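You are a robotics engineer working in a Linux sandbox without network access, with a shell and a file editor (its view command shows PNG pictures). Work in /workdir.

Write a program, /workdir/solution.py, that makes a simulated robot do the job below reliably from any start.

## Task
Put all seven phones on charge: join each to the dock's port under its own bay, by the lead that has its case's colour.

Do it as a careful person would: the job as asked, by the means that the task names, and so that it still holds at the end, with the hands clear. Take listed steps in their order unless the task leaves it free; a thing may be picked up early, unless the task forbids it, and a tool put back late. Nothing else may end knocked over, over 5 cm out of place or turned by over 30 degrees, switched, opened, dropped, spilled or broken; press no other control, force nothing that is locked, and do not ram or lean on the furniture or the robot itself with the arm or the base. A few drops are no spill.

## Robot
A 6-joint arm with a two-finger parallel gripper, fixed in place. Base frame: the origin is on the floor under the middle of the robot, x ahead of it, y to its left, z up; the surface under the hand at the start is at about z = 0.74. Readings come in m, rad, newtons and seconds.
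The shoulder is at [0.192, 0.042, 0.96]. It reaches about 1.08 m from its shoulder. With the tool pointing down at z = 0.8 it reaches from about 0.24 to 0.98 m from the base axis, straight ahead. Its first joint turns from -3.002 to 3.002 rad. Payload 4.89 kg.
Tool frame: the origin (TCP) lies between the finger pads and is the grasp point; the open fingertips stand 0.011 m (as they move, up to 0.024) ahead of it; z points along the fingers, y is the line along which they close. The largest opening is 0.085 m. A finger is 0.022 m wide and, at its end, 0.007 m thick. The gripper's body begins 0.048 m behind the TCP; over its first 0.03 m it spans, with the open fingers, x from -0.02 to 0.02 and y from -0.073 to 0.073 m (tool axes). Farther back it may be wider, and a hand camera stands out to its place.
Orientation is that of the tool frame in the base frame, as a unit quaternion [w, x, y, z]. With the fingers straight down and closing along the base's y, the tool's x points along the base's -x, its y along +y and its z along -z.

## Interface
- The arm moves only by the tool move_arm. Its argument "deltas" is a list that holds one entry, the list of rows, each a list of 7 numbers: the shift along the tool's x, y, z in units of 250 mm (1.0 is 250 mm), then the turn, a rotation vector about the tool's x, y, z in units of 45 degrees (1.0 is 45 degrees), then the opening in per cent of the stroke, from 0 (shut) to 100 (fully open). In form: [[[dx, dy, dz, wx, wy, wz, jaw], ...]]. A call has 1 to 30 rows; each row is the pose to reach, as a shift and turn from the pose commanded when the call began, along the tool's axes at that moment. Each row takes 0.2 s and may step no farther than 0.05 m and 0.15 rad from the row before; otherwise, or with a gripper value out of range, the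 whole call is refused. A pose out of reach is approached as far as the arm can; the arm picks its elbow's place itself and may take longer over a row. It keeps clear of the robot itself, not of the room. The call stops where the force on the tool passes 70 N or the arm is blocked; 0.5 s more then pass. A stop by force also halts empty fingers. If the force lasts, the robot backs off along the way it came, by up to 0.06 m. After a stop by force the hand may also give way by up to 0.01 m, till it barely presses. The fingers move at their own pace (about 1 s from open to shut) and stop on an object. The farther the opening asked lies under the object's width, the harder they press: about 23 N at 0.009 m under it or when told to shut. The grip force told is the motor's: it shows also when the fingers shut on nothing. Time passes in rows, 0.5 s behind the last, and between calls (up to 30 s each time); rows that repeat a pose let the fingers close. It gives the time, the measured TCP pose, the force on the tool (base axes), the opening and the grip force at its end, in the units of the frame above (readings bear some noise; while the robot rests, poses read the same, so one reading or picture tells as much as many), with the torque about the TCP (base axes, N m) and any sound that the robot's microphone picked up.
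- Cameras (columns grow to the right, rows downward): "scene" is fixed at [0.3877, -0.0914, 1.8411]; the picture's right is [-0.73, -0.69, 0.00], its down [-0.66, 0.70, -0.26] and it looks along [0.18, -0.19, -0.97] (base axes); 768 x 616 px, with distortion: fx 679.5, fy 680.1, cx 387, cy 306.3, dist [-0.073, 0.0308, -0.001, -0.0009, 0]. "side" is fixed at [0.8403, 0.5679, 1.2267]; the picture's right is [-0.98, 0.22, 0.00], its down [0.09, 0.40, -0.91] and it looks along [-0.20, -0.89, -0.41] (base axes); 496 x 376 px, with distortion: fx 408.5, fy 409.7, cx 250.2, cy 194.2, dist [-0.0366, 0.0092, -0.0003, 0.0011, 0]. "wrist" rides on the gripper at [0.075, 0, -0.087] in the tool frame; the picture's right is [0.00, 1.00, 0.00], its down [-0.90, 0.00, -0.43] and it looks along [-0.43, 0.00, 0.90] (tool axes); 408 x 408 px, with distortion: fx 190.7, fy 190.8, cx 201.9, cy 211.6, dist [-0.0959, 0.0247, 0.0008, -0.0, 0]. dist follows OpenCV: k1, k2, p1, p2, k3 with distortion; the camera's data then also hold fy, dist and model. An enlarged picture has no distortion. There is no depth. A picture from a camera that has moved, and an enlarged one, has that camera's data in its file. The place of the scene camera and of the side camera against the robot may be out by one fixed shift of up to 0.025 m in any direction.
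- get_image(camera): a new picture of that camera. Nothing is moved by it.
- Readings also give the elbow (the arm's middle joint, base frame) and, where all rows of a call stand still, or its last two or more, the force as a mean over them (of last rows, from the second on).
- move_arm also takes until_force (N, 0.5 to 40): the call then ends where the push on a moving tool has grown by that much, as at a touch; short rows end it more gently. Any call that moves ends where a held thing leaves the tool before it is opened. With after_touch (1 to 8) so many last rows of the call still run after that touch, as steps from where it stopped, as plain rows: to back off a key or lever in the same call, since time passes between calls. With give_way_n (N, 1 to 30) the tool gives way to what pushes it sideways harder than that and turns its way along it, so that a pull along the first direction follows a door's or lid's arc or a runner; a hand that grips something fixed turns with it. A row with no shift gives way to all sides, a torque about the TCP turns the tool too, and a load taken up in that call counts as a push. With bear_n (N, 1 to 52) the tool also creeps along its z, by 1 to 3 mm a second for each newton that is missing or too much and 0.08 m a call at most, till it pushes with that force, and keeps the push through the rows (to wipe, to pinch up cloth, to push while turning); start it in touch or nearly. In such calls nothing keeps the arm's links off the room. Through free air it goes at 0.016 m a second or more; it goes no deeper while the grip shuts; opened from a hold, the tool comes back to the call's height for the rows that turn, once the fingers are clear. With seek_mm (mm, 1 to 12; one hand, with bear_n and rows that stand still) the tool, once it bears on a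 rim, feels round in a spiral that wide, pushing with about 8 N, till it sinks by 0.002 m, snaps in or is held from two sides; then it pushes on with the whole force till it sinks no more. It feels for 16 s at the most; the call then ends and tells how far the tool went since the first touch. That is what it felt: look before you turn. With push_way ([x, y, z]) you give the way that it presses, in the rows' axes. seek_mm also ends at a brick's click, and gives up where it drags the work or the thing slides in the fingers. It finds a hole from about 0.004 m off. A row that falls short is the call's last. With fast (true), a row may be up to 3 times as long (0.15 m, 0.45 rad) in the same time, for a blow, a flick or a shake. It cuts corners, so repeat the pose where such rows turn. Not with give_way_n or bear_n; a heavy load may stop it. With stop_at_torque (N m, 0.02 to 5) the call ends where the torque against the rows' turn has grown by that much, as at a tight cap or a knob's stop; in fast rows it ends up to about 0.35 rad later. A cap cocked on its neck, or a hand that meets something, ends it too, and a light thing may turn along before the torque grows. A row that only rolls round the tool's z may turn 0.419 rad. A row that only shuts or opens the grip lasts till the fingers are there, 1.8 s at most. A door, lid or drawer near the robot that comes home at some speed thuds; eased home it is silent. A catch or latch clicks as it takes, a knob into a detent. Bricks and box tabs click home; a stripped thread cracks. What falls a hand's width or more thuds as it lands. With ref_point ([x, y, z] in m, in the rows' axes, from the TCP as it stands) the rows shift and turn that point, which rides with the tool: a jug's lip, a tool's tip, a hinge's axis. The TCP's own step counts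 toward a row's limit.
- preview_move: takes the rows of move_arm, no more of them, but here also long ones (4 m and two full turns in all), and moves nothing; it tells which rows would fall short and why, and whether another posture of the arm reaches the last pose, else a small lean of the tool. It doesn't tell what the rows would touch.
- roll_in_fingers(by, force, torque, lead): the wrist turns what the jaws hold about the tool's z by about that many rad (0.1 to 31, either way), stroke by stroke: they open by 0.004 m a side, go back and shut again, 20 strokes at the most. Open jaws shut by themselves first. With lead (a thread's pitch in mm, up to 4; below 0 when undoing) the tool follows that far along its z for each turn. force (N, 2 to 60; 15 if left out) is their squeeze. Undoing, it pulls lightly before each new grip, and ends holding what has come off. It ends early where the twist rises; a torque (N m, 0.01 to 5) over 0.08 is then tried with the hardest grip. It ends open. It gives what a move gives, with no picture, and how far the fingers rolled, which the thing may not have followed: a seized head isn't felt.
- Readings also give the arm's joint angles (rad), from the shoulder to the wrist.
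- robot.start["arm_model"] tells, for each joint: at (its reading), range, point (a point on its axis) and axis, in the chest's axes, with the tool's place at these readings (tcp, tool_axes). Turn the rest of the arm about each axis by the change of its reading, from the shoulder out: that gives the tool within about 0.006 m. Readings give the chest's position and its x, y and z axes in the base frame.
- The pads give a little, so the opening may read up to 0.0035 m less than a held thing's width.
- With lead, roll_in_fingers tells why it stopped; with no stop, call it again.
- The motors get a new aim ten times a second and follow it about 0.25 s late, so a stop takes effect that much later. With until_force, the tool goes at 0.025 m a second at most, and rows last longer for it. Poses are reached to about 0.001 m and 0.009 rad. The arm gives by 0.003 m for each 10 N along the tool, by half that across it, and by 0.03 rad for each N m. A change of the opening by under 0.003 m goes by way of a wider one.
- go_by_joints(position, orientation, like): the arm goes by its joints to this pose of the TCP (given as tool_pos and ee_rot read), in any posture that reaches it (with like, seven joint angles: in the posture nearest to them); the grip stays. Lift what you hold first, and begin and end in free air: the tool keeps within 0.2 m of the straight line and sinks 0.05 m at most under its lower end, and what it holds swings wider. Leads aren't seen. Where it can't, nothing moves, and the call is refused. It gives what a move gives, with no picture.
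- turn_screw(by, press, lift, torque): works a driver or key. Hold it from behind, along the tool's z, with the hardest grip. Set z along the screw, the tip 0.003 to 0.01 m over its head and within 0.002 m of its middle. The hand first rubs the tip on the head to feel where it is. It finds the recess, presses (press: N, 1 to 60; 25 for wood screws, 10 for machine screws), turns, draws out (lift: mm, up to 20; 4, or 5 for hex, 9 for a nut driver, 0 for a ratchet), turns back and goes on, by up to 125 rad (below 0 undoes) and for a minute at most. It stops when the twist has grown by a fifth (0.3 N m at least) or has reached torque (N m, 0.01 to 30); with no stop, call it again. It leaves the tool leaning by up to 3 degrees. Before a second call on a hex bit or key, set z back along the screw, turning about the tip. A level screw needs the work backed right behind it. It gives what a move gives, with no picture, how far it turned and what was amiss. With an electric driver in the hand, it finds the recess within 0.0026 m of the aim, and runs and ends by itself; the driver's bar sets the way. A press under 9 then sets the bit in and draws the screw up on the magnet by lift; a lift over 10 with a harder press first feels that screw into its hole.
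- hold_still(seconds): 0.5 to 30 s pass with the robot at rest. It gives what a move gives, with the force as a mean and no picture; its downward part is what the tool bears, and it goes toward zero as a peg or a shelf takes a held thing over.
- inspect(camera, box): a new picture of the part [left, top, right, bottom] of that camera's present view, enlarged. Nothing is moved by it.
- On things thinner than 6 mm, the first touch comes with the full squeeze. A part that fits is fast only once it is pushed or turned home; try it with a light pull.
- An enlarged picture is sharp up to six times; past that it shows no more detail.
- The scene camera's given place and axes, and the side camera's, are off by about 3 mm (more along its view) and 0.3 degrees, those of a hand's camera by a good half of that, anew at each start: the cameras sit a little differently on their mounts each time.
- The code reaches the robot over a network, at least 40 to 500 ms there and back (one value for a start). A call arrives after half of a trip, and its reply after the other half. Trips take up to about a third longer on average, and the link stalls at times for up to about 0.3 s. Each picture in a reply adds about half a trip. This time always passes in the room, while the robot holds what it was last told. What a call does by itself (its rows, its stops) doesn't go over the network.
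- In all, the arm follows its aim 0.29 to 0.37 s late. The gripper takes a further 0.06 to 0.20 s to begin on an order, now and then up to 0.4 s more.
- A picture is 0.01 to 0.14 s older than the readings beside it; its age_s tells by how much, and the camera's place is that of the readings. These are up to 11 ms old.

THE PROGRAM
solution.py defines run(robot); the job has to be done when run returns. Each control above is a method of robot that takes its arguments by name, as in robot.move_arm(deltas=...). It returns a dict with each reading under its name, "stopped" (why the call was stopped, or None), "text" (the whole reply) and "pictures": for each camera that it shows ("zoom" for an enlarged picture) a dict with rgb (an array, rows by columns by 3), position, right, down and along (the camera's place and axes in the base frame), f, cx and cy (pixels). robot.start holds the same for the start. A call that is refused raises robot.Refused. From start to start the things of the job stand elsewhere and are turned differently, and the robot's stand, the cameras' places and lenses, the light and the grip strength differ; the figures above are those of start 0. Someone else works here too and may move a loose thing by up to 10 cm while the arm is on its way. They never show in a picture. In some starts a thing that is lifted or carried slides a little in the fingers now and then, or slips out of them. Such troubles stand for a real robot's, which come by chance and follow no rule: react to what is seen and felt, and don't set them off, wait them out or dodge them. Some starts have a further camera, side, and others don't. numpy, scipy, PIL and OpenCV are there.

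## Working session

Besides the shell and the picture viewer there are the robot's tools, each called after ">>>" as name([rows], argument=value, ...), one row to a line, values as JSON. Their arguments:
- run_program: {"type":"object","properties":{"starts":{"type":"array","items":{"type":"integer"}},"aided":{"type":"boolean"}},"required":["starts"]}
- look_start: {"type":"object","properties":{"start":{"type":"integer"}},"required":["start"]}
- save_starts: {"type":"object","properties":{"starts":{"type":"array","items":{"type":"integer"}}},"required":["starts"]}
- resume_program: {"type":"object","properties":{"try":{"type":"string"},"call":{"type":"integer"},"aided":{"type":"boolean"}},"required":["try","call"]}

Start 0 reads:
clock: 0.0
tool_pos: [0.3094, -0.3451, 1.0761]
ee_rot: [0.0, 0.0, 1.0, 0.0]
ft_force: [0.2, -0.3, 0.4]
moment: [0.01, 0.01, -0.02]
finger_gap: 0.0852
grasp_force: 0.1
joint angles: [-1.265, -0.197, 0.0, 1.918, 1.721, 1.571, -1.265]
elbow: [0.0426, 0.0844, 1.3763]
chest position: [0.0, 0.0, 0.96]
chest axes: [[1.0, 0.0, 0.0], [0.0, 1.0, 0.0], [0.0, 0.0, 1.0]]
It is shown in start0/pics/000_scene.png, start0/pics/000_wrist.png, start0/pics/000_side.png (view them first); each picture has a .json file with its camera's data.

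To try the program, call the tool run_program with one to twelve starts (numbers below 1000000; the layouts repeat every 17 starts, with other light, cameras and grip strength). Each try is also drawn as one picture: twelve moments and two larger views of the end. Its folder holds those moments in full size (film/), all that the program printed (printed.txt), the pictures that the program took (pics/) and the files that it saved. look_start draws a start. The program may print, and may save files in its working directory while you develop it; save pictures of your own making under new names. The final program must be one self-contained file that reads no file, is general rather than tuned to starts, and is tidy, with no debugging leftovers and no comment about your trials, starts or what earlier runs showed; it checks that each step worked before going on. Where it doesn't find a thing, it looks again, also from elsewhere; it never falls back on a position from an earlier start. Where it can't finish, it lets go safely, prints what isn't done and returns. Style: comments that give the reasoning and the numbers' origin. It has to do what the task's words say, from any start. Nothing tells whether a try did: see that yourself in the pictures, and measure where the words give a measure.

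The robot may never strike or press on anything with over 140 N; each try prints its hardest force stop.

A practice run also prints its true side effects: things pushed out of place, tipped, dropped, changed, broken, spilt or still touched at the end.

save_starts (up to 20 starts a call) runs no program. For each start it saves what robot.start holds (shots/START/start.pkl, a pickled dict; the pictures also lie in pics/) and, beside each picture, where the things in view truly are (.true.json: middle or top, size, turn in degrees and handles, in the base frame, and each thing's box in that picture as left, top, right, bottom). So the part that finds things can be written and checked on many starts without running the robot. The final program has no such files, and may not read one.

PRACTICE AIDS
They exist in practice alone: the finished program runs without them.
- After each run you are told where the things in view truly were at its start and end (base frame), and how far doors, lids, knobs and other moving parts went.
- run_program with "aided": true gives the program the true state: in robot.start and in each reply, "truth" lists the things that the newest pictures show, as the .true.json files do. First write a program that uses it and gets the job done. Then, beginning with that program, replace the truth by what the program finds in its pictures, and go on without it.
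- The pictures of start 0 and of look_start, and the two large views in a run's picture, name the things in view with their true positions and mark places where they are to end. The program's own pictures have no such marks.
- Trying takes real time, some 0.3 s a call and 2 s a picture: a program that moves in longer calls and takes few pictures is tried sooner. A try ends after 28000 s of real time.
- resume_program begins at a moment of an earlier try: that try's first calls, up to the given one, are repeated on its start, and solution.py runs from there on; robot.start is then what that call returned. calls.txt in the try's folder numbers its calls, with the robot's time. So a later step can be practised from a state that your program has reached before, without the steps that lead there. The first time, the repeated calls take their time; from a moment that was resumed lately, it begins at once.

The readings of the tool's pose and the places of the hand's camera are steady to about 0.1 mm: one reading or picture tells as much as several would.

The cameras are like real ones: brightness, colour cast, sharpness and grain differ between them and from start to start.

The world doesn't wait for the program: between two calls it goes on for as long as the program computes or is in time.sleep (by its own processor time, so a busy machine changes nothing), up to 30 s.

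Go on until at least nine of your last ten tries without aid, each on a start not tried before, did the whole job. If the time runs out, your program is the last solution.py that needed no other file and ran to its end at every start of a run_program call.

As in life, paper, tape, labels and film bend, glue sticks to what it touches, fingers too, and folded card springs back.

```bash
cd /workdir; ls -laR . | head -50; cat start0/pics/*.json; nproc; free -g; python3 -c "import numpy, scipy, cv2; print(numpy.__version__, scipy.__version__, cv2.__version__)"; pip list 2>/dev/null
```

```text
.:
total 16
drwxr-xr-x  4 agent agent 4096 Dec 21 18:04 .
drwxr-xr-x 22 root  root  4096 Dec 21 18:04 ..
drwxr-xr-x  2 agent agent 4096 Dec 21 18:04 pics
drwxr-xr-x  3 agent agent 4096 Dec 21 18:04 start0

./pics:
total 8
drwxr-xr-x 2 agent agent 4096 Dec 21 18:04 .
drwxr-xr-x 4 agent agent 4096 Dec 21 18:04 ..

./start0:
total 12
drwxr-xr-x 3 agent agent 4096 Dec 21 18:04 .
drwxr-xr-x 4 agent agent 4096 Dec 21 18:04 ..
drwxr-xr-x 2 agent agent 4096 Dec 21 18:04 pics

./start0/pics:
total 1044
drwxr-xr-x 2 agent agent   4096 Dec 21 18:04 .
drwxr-xr-x 3 agent agent   4096 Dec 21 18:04 ..
-rw-r--r-- 1 agent agent    277 Jan  1  1970 000_scene.json
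-rw-r--r-- 1 agent agent 565731 Jan  1  1970 000_scene.png
-rw-r--r-- 1 agent agent    277 Jan  1  1970 000_side.json
-rw-r--r-- 1 agent agent 249442 Jan  1  1970 000_side.png
-rw-r--r-- 1 agent agent    274 Jan  1  1970 000_wrist.json
-rw-r--r-- 1 agent agent 226183 Jan  1  1970 000_wrist.png
{"position": [0.3877, -0.0914, 1.8411], "right": [-0.727, -0.6866, 0.0], "down": [-0.6639, 0.7029, -0.2553], "along": [0.1753, -0.1856, -0.9669], "f": 679.5, "cx": 387.0, "cy": 306.3, "fy": 680.1, "dist": [-0.073, 0.0308, -0.001, -0.0009, 0], "model": "radial", "age_s": 0.065}{"position": [0.8403, 0.5679, 1.2267], "right": [-0.9763, 0.2163, 0.0], "down": [0.0895, 0.4041, -0.9103], "along": [-0.1969, -0.8888, -0.4139], "f": 408.5, "cx": 250.2, "cy": 194.2, "fy": 409.7, "dist": [-0.0366, 0.0092, -0.0003, 0.0011, 0], "model": "radial", "age_s": 0.084}{"position": [0.2346, -0.3454, 1.1637], "right": [-0.0001, 1.0, -0.0008], "down": [0.9027, 0.0004, 0.4303], "along": [0.4303, -0.0007, -0.9027], "f": 190.7, "cx": 201.9, "cy": 211.6, "fy": 190.8, "dist": [-0.0959, 0.0247, 0.0008, -0.0, 0], "model": "radial", "age_s": 0.044}2
               total        used        free      shared  buff/cache   available
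Mem:               3           0           3           0           0           3
Swap:              0           0           0
2.3.5 1.16.1 4.12.0
```

View /workdir/start0/pics/000_scene.png

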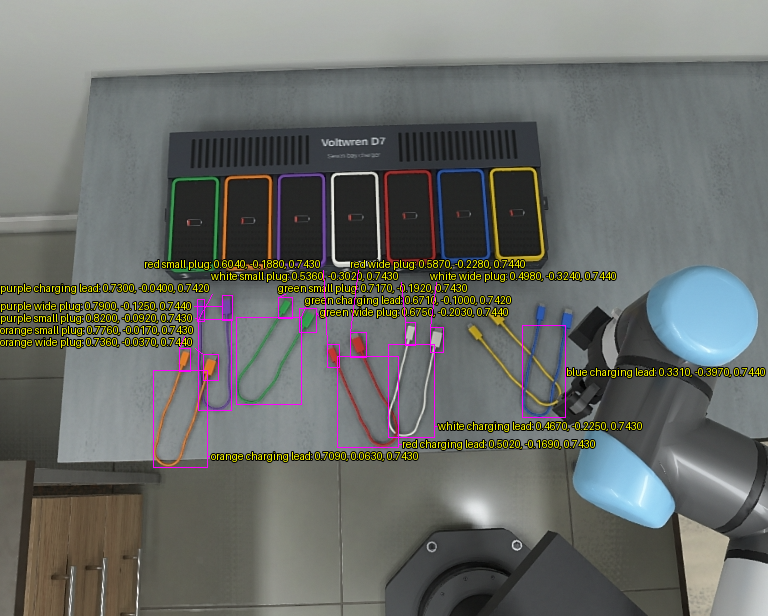

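View /workdir/start0/pics/000_wrist.png

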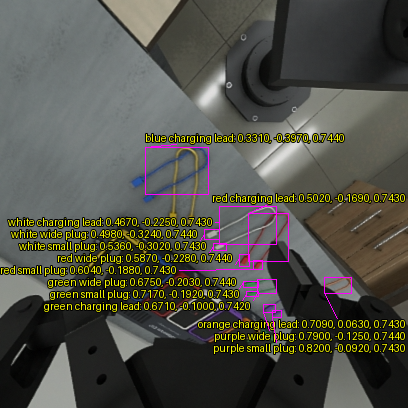

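View /workdir/start0/pics/000_side.png

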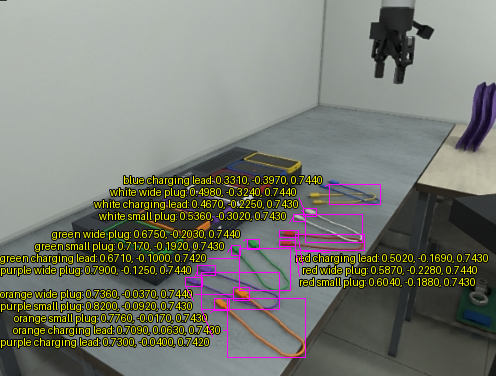

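>>> save_starts(starts=[0,1,2,3,4,5,6,7,8,9,10,11,12,13,14,15,16])

```text
shots/0: start.pkl, pics/000_scene.true.json, pics/000_wrist.true.json, pics/000_side.true.json
shots/1: start.pkl, pics/000_scene.true.json, pics/000_wrist.true.json, pics/000_side.true.json
shots/2: start.pkl, pics/000_scene.true.json, pics/000_wrist.true.json, pics/000_side.true.json
shots/3: start.pkl, pics/000_scene.true.json, pics/000_wrist.true.json, pics/000_side.true.json
shots/4: start.pkl, pics/000_scene.true.json, pics/000_wrist.true.json, pics/000_side.true.json
shots/5: start.pkl, pics/000_scene.true.json, pics/000_wrist.true.json, pics/000_side.true.json
shots/6: start.pkl, pics/000_scene.true.json, pics/000_wrist.true.json, pics/000_side.true.json
shots/7: start.pkl, pics/000_scene.true.json, pics/000_wrist.true.json, pics/000_side.true.json
shots/8: start.pkl, pics/000_scene.true.json, pics/000_wrist.true.json, pics/000_side.true.json
shots/9: start.pkl, pics/000_scene.true.json, pics/000_wrist.true.json, pics/000_side.true.json
shots/10: start.pkl, pics/000_scene.true.json, pics/000_wrist.true.json, pics/000_side.true.json
shots/11: start.pkl, pics/000_scene.true.json, pics/000_wrist.true.json, pics/000_side.true.json
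shots/12: start.pkl, pics/000_scene.true.json, pics/000_wrist.true.json, pics/000_side.true.json
shots/13: start.pkl, pics/000_scene.true.json, pics/000_wrist.true.json, pics/000_side.true.json
shots/14: start.pkl, pics/000_scene.true.json, pics/000_wrist.true.json, pics/000_side.true.json
shots/15: start.pkl, pics/000_scene.true.json, pics/000_wrist.true.json, pics/000_side.true.json
shots/16: start.pkl, pics/000_scene.true.json, pics/000_wrist.true.json, pics/000_side.true.json
```

```bash
cd /workdir; ls shots/0 shots/0/pics; cat shots/0/pics/000_scene.true.json; echo; python3 -c "
import pickle
s=pickle.load(open('shots/0/start.pkl','rb'))
for k,v in s.items():
    if k=='pictures':
        for c,p in v.items(): print(c,{a:(b.shape if hasattr(b,'shape') else b) for a,b in p.items()})
    else: print(k,':',v)
"
```

```text
shots/0:
pics
start.pkl

shots/0/pics:
000_scene.json
000_scene.png
000_scene.true.json
000_side.json
000_side.png
000_side.true.json
000_wrist.json
000_wrist.png
000_wrist.true.json
{"time_s": 0.0, "things": [{"name": "green charging lead", "centre": [0.671, -0.1, 0.742], "corners": [[0.671, -0.035, 0.742], [0.641, -0.042, 0.742], [0.669, -0.18, 0.744], [0.712, -0.171, 0.743]], "top_z": 0.744, "box": [236, 317, 301, 404]}, {"name": "green wide plug", "centre": [0.675, -0.203, 0.744], "size": [0.016, 0.008, 0.033], "yaw": -166.0, "tilt": 90, "foot_top_z": [0.74, 0.748], "box": [299, 308, 316, 332]}, {"name": "green small plug", "centre": [0.717, -0.192, 0.743], "size": [0.012, 0.007, 0.028], "yaw": -166.0, "tilt": 90, "foot_top_z": [0.74, 0.747], "box": [278, 297, 292, 318]}, {"name": "orange charging lead", "centre": [0.709, 0.063, 0.743], "corners": [[0.692, 0.126, 0.742], [0.664, 0.114, 0.742], [0.725, -0.016, 0.746], [0.766, 0.002, 0.743]], "top_z":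 0.746, "box": [153, 370, 207, 467]}, {"name": "orange wide plug", "centre": [0.736, -0.037, 0.744], "size": [0.016, 0.008, 0.033], "yaw": -152.0, "tilt": 87, "foot_top_z": [0.74, 0.749], "box": [203, 354, 218, 380]}, {"name": "orange small plug", "centre": [0.776, -0.017, 0.743], "size": [0.012, 0.007, 0.028], "yaw": -152.0, "tilt": 90, "foot_top_z": [0.74, 0.747], "box": [179, 348, 190, 371]}, {"name": "purple charging lead", "centre": [0.73, -0.04, 0.742], "corners": [[0.804, -0.078, 0.743], [0.691, 0.013, 0.742], [0.67, -0.009, 0.742], [0.773, -0.109, 0.744]], "top_z": 0.744, "box": [198, 319, 231, 410]}, {"name": "purple wide plug", "centre": [0.79, -0.125, 0.744], "size": [0.016, 0.008, 0.033], "yaw": -132.0, "tilt": 90, "foot_top_z": [0.74, 0.748], "box": [222, 295, 232, 320]}, {"name": "purple small plug", "centre": [0.82, -0.092, 0.743], "size": [0.012, 0.007, 0.028], "yaw": -132.0, "tilt": 90, "foot_top_z": [0.74, 0.747], "box": [197, 299, 204, 321]}, {"name": "white charging lead", "centre": [0.467, -0.225, 0.743], "corners": [[0.449, -0.164, 0.743], [0.421, -0.182, 0.742], [0.486, -0.303, 0.744], [0.525, -0.283, 0.744]], "top_z": 0.746, "box": [388, 344, 434, 437]}, {"name": "white wide plug", "centre": [0.498, -0.324, 0.744], "size": [0.016, 0.008, 0.033], "yaw": -150.0, "tilt": 90, "foot_top_z": [0.74, 0.748], "box": [430, 327, 443, 352]}, {"name": "white small plug", "centre": [0.536, -0.302, 0.743], "size": [0.012, 0.007, 0.028], "yaw": -150.0, "tilt": 90, "foot_top_z": [0.74, 0.747], "box": [405, 322, 415, 345]}, {"name": "red charging lead", "centre": [0.502, -0.169, 0.743], "corners": [[0.584, -0.179, 0.743], [0.447, -0.132, 0.745], [0.439, -0.163, 0.746], [0.565, -0.219, 0.744]], "top_z": 0.747, "box": [337, 356, 398, 447]}, {"name": "red wide plug",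 "centre": [0.587, -0.228, 0.744], "size": [0.016, 0.008, 0.033], "yaw": -113.0, "tilt": 90, "foot_top_z": [0.74, 0.748], "box": [350, 332, 366, 357]}, {"name": "red small plug", "centre": [0.604, -0.188, 0.743], "size": [0.012, 0.007, 0.028], "yaw": -113.0, "tilt": 90, "foot_top_z": [0.74, 0.747], "box": [327, 344, 339, 367]}, {"name": "blue charging lead", "centre": [0.331, -0.397, 0.744], "corners": [[0.317, -0.335, 0.745], [0.284, -0.351, 0.742], [0.348, -0.475, 0.744], [0.389, -0.457, 0.744]], "top_z": 0.747, "box": [522, 325, 565, 417]}]}
stopped : None
text : clock: 0.0
tool_pos: [0.3094, -0.3451, 1.0761]
ee_rot: [0.0, 0.0, 1.0, 0.0]
ft_force: [0.2, -0.3, 0.4]
moment: [0.01, 0.01, -0.02]
finger_gap: 0.0852
grasp_force: 0.1
joint angles: [-1.265, -0.197, 0.0, 1.918, 1.721, 1.571, -1.265]
elbow: [0.0426, 0.0844, 1.3763]
chest position: [0.0, 0.0, 0.96]
chest axes: [[1.0, 0.0, 0.0], [0.0, 1.0, 0.0], [0.0, 0.0, 1.0]]
clock : 0.0
tool_pos : [0.3094, -0.3451, 1.0761]
ee_rot : [0.0, 0.0, 1.0, 0.0]
ft_force : [0.2, -0.3, 0.4]
moment : [0.01, 0.01, -0.02]
finger_gap : 0.0852
grasp_force : 0.1
joint angles : [-1.265, -0.197, 0.0, 1.918, 1.721, 1.571, -1.265]
elbow : [0.0426, 0.0844, 1.3763]
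chest position : [0.0, 0.0, 0.96]
chest axes : [[1.0, 0.0, 0.0], [0.0, 1.0, 0.0], [0.0, 0.0, 1.0]]
scene {'position': (3,), 'right': (3,), 'down': (3,), 'along': (3,), 'f': 679.5, 'cx': 387.0, 'cy': 306.3, 'fy': 680.1, 'dist': (5,), 'model': 'radial', 'age_s': 0.065, 'rgb': (616, 768, 3)}
wrist {'position': (3,), 'right': (3,), 'down': (3,), 'along': (3,), 'f': 190.7, 'cx': 201.9, 'cy': 211.6, 'fy': 190.8, 'dist': (5,), 'model': 'radial', 'age_s': 0.044, 'rgb': (408, 408, 3)}
side {'position': (3,), 'right': (3,), 'down': (3,), 'along': (3,), 'f': 408.5, 'cx': 250.2, 'cy': 194.2, 'fy': 409.7, 'dist': (5,), 'model': 'radial', 'age_s': 0.084, 'rgb': (376, 496, 3)}
arm_model : {'at': [-1.26519, -0.19705, 0.0, 1.91829, 1.72124, 1.5708, -1.26519], 'range': [[-2.96706, 2.96706], [-1.65806, 1.95477], [0.0, 0.0], [0.03491, 2.86234], [-1.15192, 4.76475], [-2.96706, 2.96706], [-3.05433, 3.05433]], 'point': [[0.06, 0.0, 0.0], [0.1916, 0.0415, 0.0], [0.1916, 0.0415, 0.0], [0.0416, 0.0815, 0.4168], [0.1582, -0.2882, 0.358], [0.2794, -0.25, 0.358], [0.3094, -0.3453, 0.258]], 'axis': [[0.0, 0.0, 1.0], [0.9537, 0.3008, 0.0], [0.0, 0.0, 0.0], [0.9537, 0.3008, 0.0], [-0.9537, -0.3008, 0.0], [-0.3008, 0.9537, 0.0], [0.0, 0.0, -1.0]], 'slides': [False, False, False, False, False, False, False], 'tcp': [0.3094, -0.3453, 0.116], 'tool_axes': [[-1.0, 0.0, 0.0], [0.0, 1.0, 0.0], [0.0, 0.0, -1.0]]}
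```

```bash
cd /workdir; mkdir -p v; python3 -c "
import pickle,cv2,numpy as np
ims=[]
for i in range(17):
    s=pickle.load(open(f'shots/{i}/start.pkl','rb'))
    p=s['pictures']
    print(i,list(p),p['scene']['rgb'].shape,np.round(p['scene']['position'],3),round(p['scene']['f']),s['tool_pos'],s['ee_rot'],p['wrist']['rgb'].shape,p['wrist']['f'],np.round(np.array(p['wrist']['position'])-s['tool_pos'],4),s['chest_position'] if 'chest_position' in s else '')
    im=cv2.resize(p['scene']['rgb'],(768,616))[:,:,::-1].copy()
    cv2.putText(im,str(i),(10,30),0,1,(0,0,255),2)
    ims.append(im)
ims.append(ims[0]*0)
for k in range(3):
    a=ims[k*6:k*6+6]
    cv2.imwrite(f'v/scenes{k}.png',np.vstack([np.hstack(a[0:2]),np.hstack(a[2:4]),np.hstack(a[4:6])]))
"
```

```text
0 ['scene', 'wrist', 'side'] (616, 768, 3) [ 0.388 -0.091  1.841] 680 [0.3094, -0.3451, 1.0761] [0.0, 0.0, 1.0, 0.0] (408, 408, 3) 190.7 [-0.0748 -0.0003  0.0876] 
1 ['scene', 'wrist', 'side'] (616, 768, 3) [ 0.381 -0.436  1.858] 628 [0.5591, 0.0391, 1.0228] [0.0, 0.0, 1.0, 0.0] (408, 408, 3) 190.7 [-0.075   0.0002  0.0878] 
2 ['scene', 'wrist', 'side'] (616, 768, 3) [-0.25  -0.732  1.185] 758 [0.5606, -0.0068, 1.0783] [0.0, 0.0, 1.0, 0.0] (408, 408, 3) 190.7 [-0.0755  0.0002  0.0877] 
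3 ['scene', 'wrist', 'side'] (616, 768, 3) [-0.359 -0.741  1.062] 758 [0.4077, -0.4949, 1.0132] [0.0, -0.001, 1.0, 0.0] (408, 408, 3) 190.7 [-0.0749 -0.0001  0.0879] 
4 ['scene', 'wrist', 'side'] (616, 768, 3) [ 0.406 -0.347  1.877] 544 [0.4014, -0.1634, 1.0927] [0.0, -0.001, 1.0, -0.001] (408, 408, 3) 190.7 [-0.0754  0.0002  0.0878] 
5 ['scene', 'wrist', 'side'] (616, 768, 3) [-0.252 -0.572  1.248] 729 [0.1735, -0.4182, 1.1008] [0.0, 0.0, 1.0, -0.001] (408, 408, 3) 190.7 [-0.0751  0.0003  0.0879] 
6 ['scene', 'wrist', 'side'] (616, 768, 3) [ 0.814 -0.073  1.818] 604 [0.5844, -0.1256, 1.0701] [0.0, 0.0, 1.0, 0.0] (408, 408, 3) 190.7 [-0.0756 -0.0001  0.0878] 
7 ['scene', 'wrist', 'side'] (616, 768, 3) [ 0.456 -0.384  1.826] 512 [0.4544, -0.0931, 1.0827] [0.0, 0.0, 1.0, 0.0] (408, 408, 3) 190.7 [-0.0749  0.0002  0.0878] 
8 ['scene', 'wrist', 'side'] (616, 768, 3) [ 0.594 -0.391  1.852] 514 [0.3583, -0.4021, 1.0704] [0.0, -0.001, 1.0, 0.0] (408, 408, 3) 190.7 [-0.0749  0.0003  0.0878] 
9 ['scene', 'wrist', 'side'] (616, 768, 3) [ 0.107 -0.706  1.777] 535 [0.5469, -0.1695, 1.0486] [0.0, -0.001, 1.0, 0.0] (408, 408, 3) 190.7 [-0.0752  0.0004  0.0878] 
10 ['scene', 'wrist', 'side'] (616, 768, 3) [ 0.524 -0.286  1.874] 540 [0.2241, -0.4839, 1.0923] [0.0, 0.0, 1.0, 0.0] (408, 408, 3) 190.7 [-0.0748  0.0002  0.0879] 
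11 ['scene', 'wrist', 'side'] (616, 768, 3) [ 0.478 -0.22   1.859] 571 [0.2667, -0.4931, 1.0892] [0.0, 0.0, 1.0, 0.0] (408, 408, 3) 190.7 [-0.0754 -0.0002  0.0877] 
12 ['scene', 'wrist', 'side'] (616, 768, 3) [-0.135 -0.84   1.389] 699 [0.5787, -0.1685, 1.047] [0.0, 0.0, 1.0, 0.0] (408, 408, 3) 190.7 [-0.0752  0.      0.0876] 
13 ['scene', 'wrist', 'side'] (616, 768, 3) [-0.124 -0.668  1.269] 721 [0.432, -0.1712, 1.057] [0.0, -0.001, 1.0, 0.0] (408, 408, 3) 190.7 [-0.0752  0.0003  0.0879] 
14 ['scene', 'wrist', 'side'] (616, 768, 3) [-0.153 -0.633  1.264] 758 [0.5449, 0.1302, 1.0437] [0.0, -0.001, 1.0, 0.0] (408, 408, 3) 190.7 [-0.0745 -0.0002  0.0878] 
15 ['scene', 'wrist', 'side'] (616, 768, 3) [ 0.55  -0.566  1.845] 653 [0.3107, -0.3048, 1.0894] [0.0, -0.001, 1.0, -0.001] (408, 408, 3) 190.7 [-0.075  -0.0002  0.0878] 
16 ['scene', 'wrist', 'side'] (616, 768, 3) [-0.346 -0.525  1.143] 758 [0.4323, -0.4569, 1.0923] [0.0, 0.0, 1.0, 0.0] (408, 408, 3) 190.7 [-0.0748 -0.0002  0.0878] 
```

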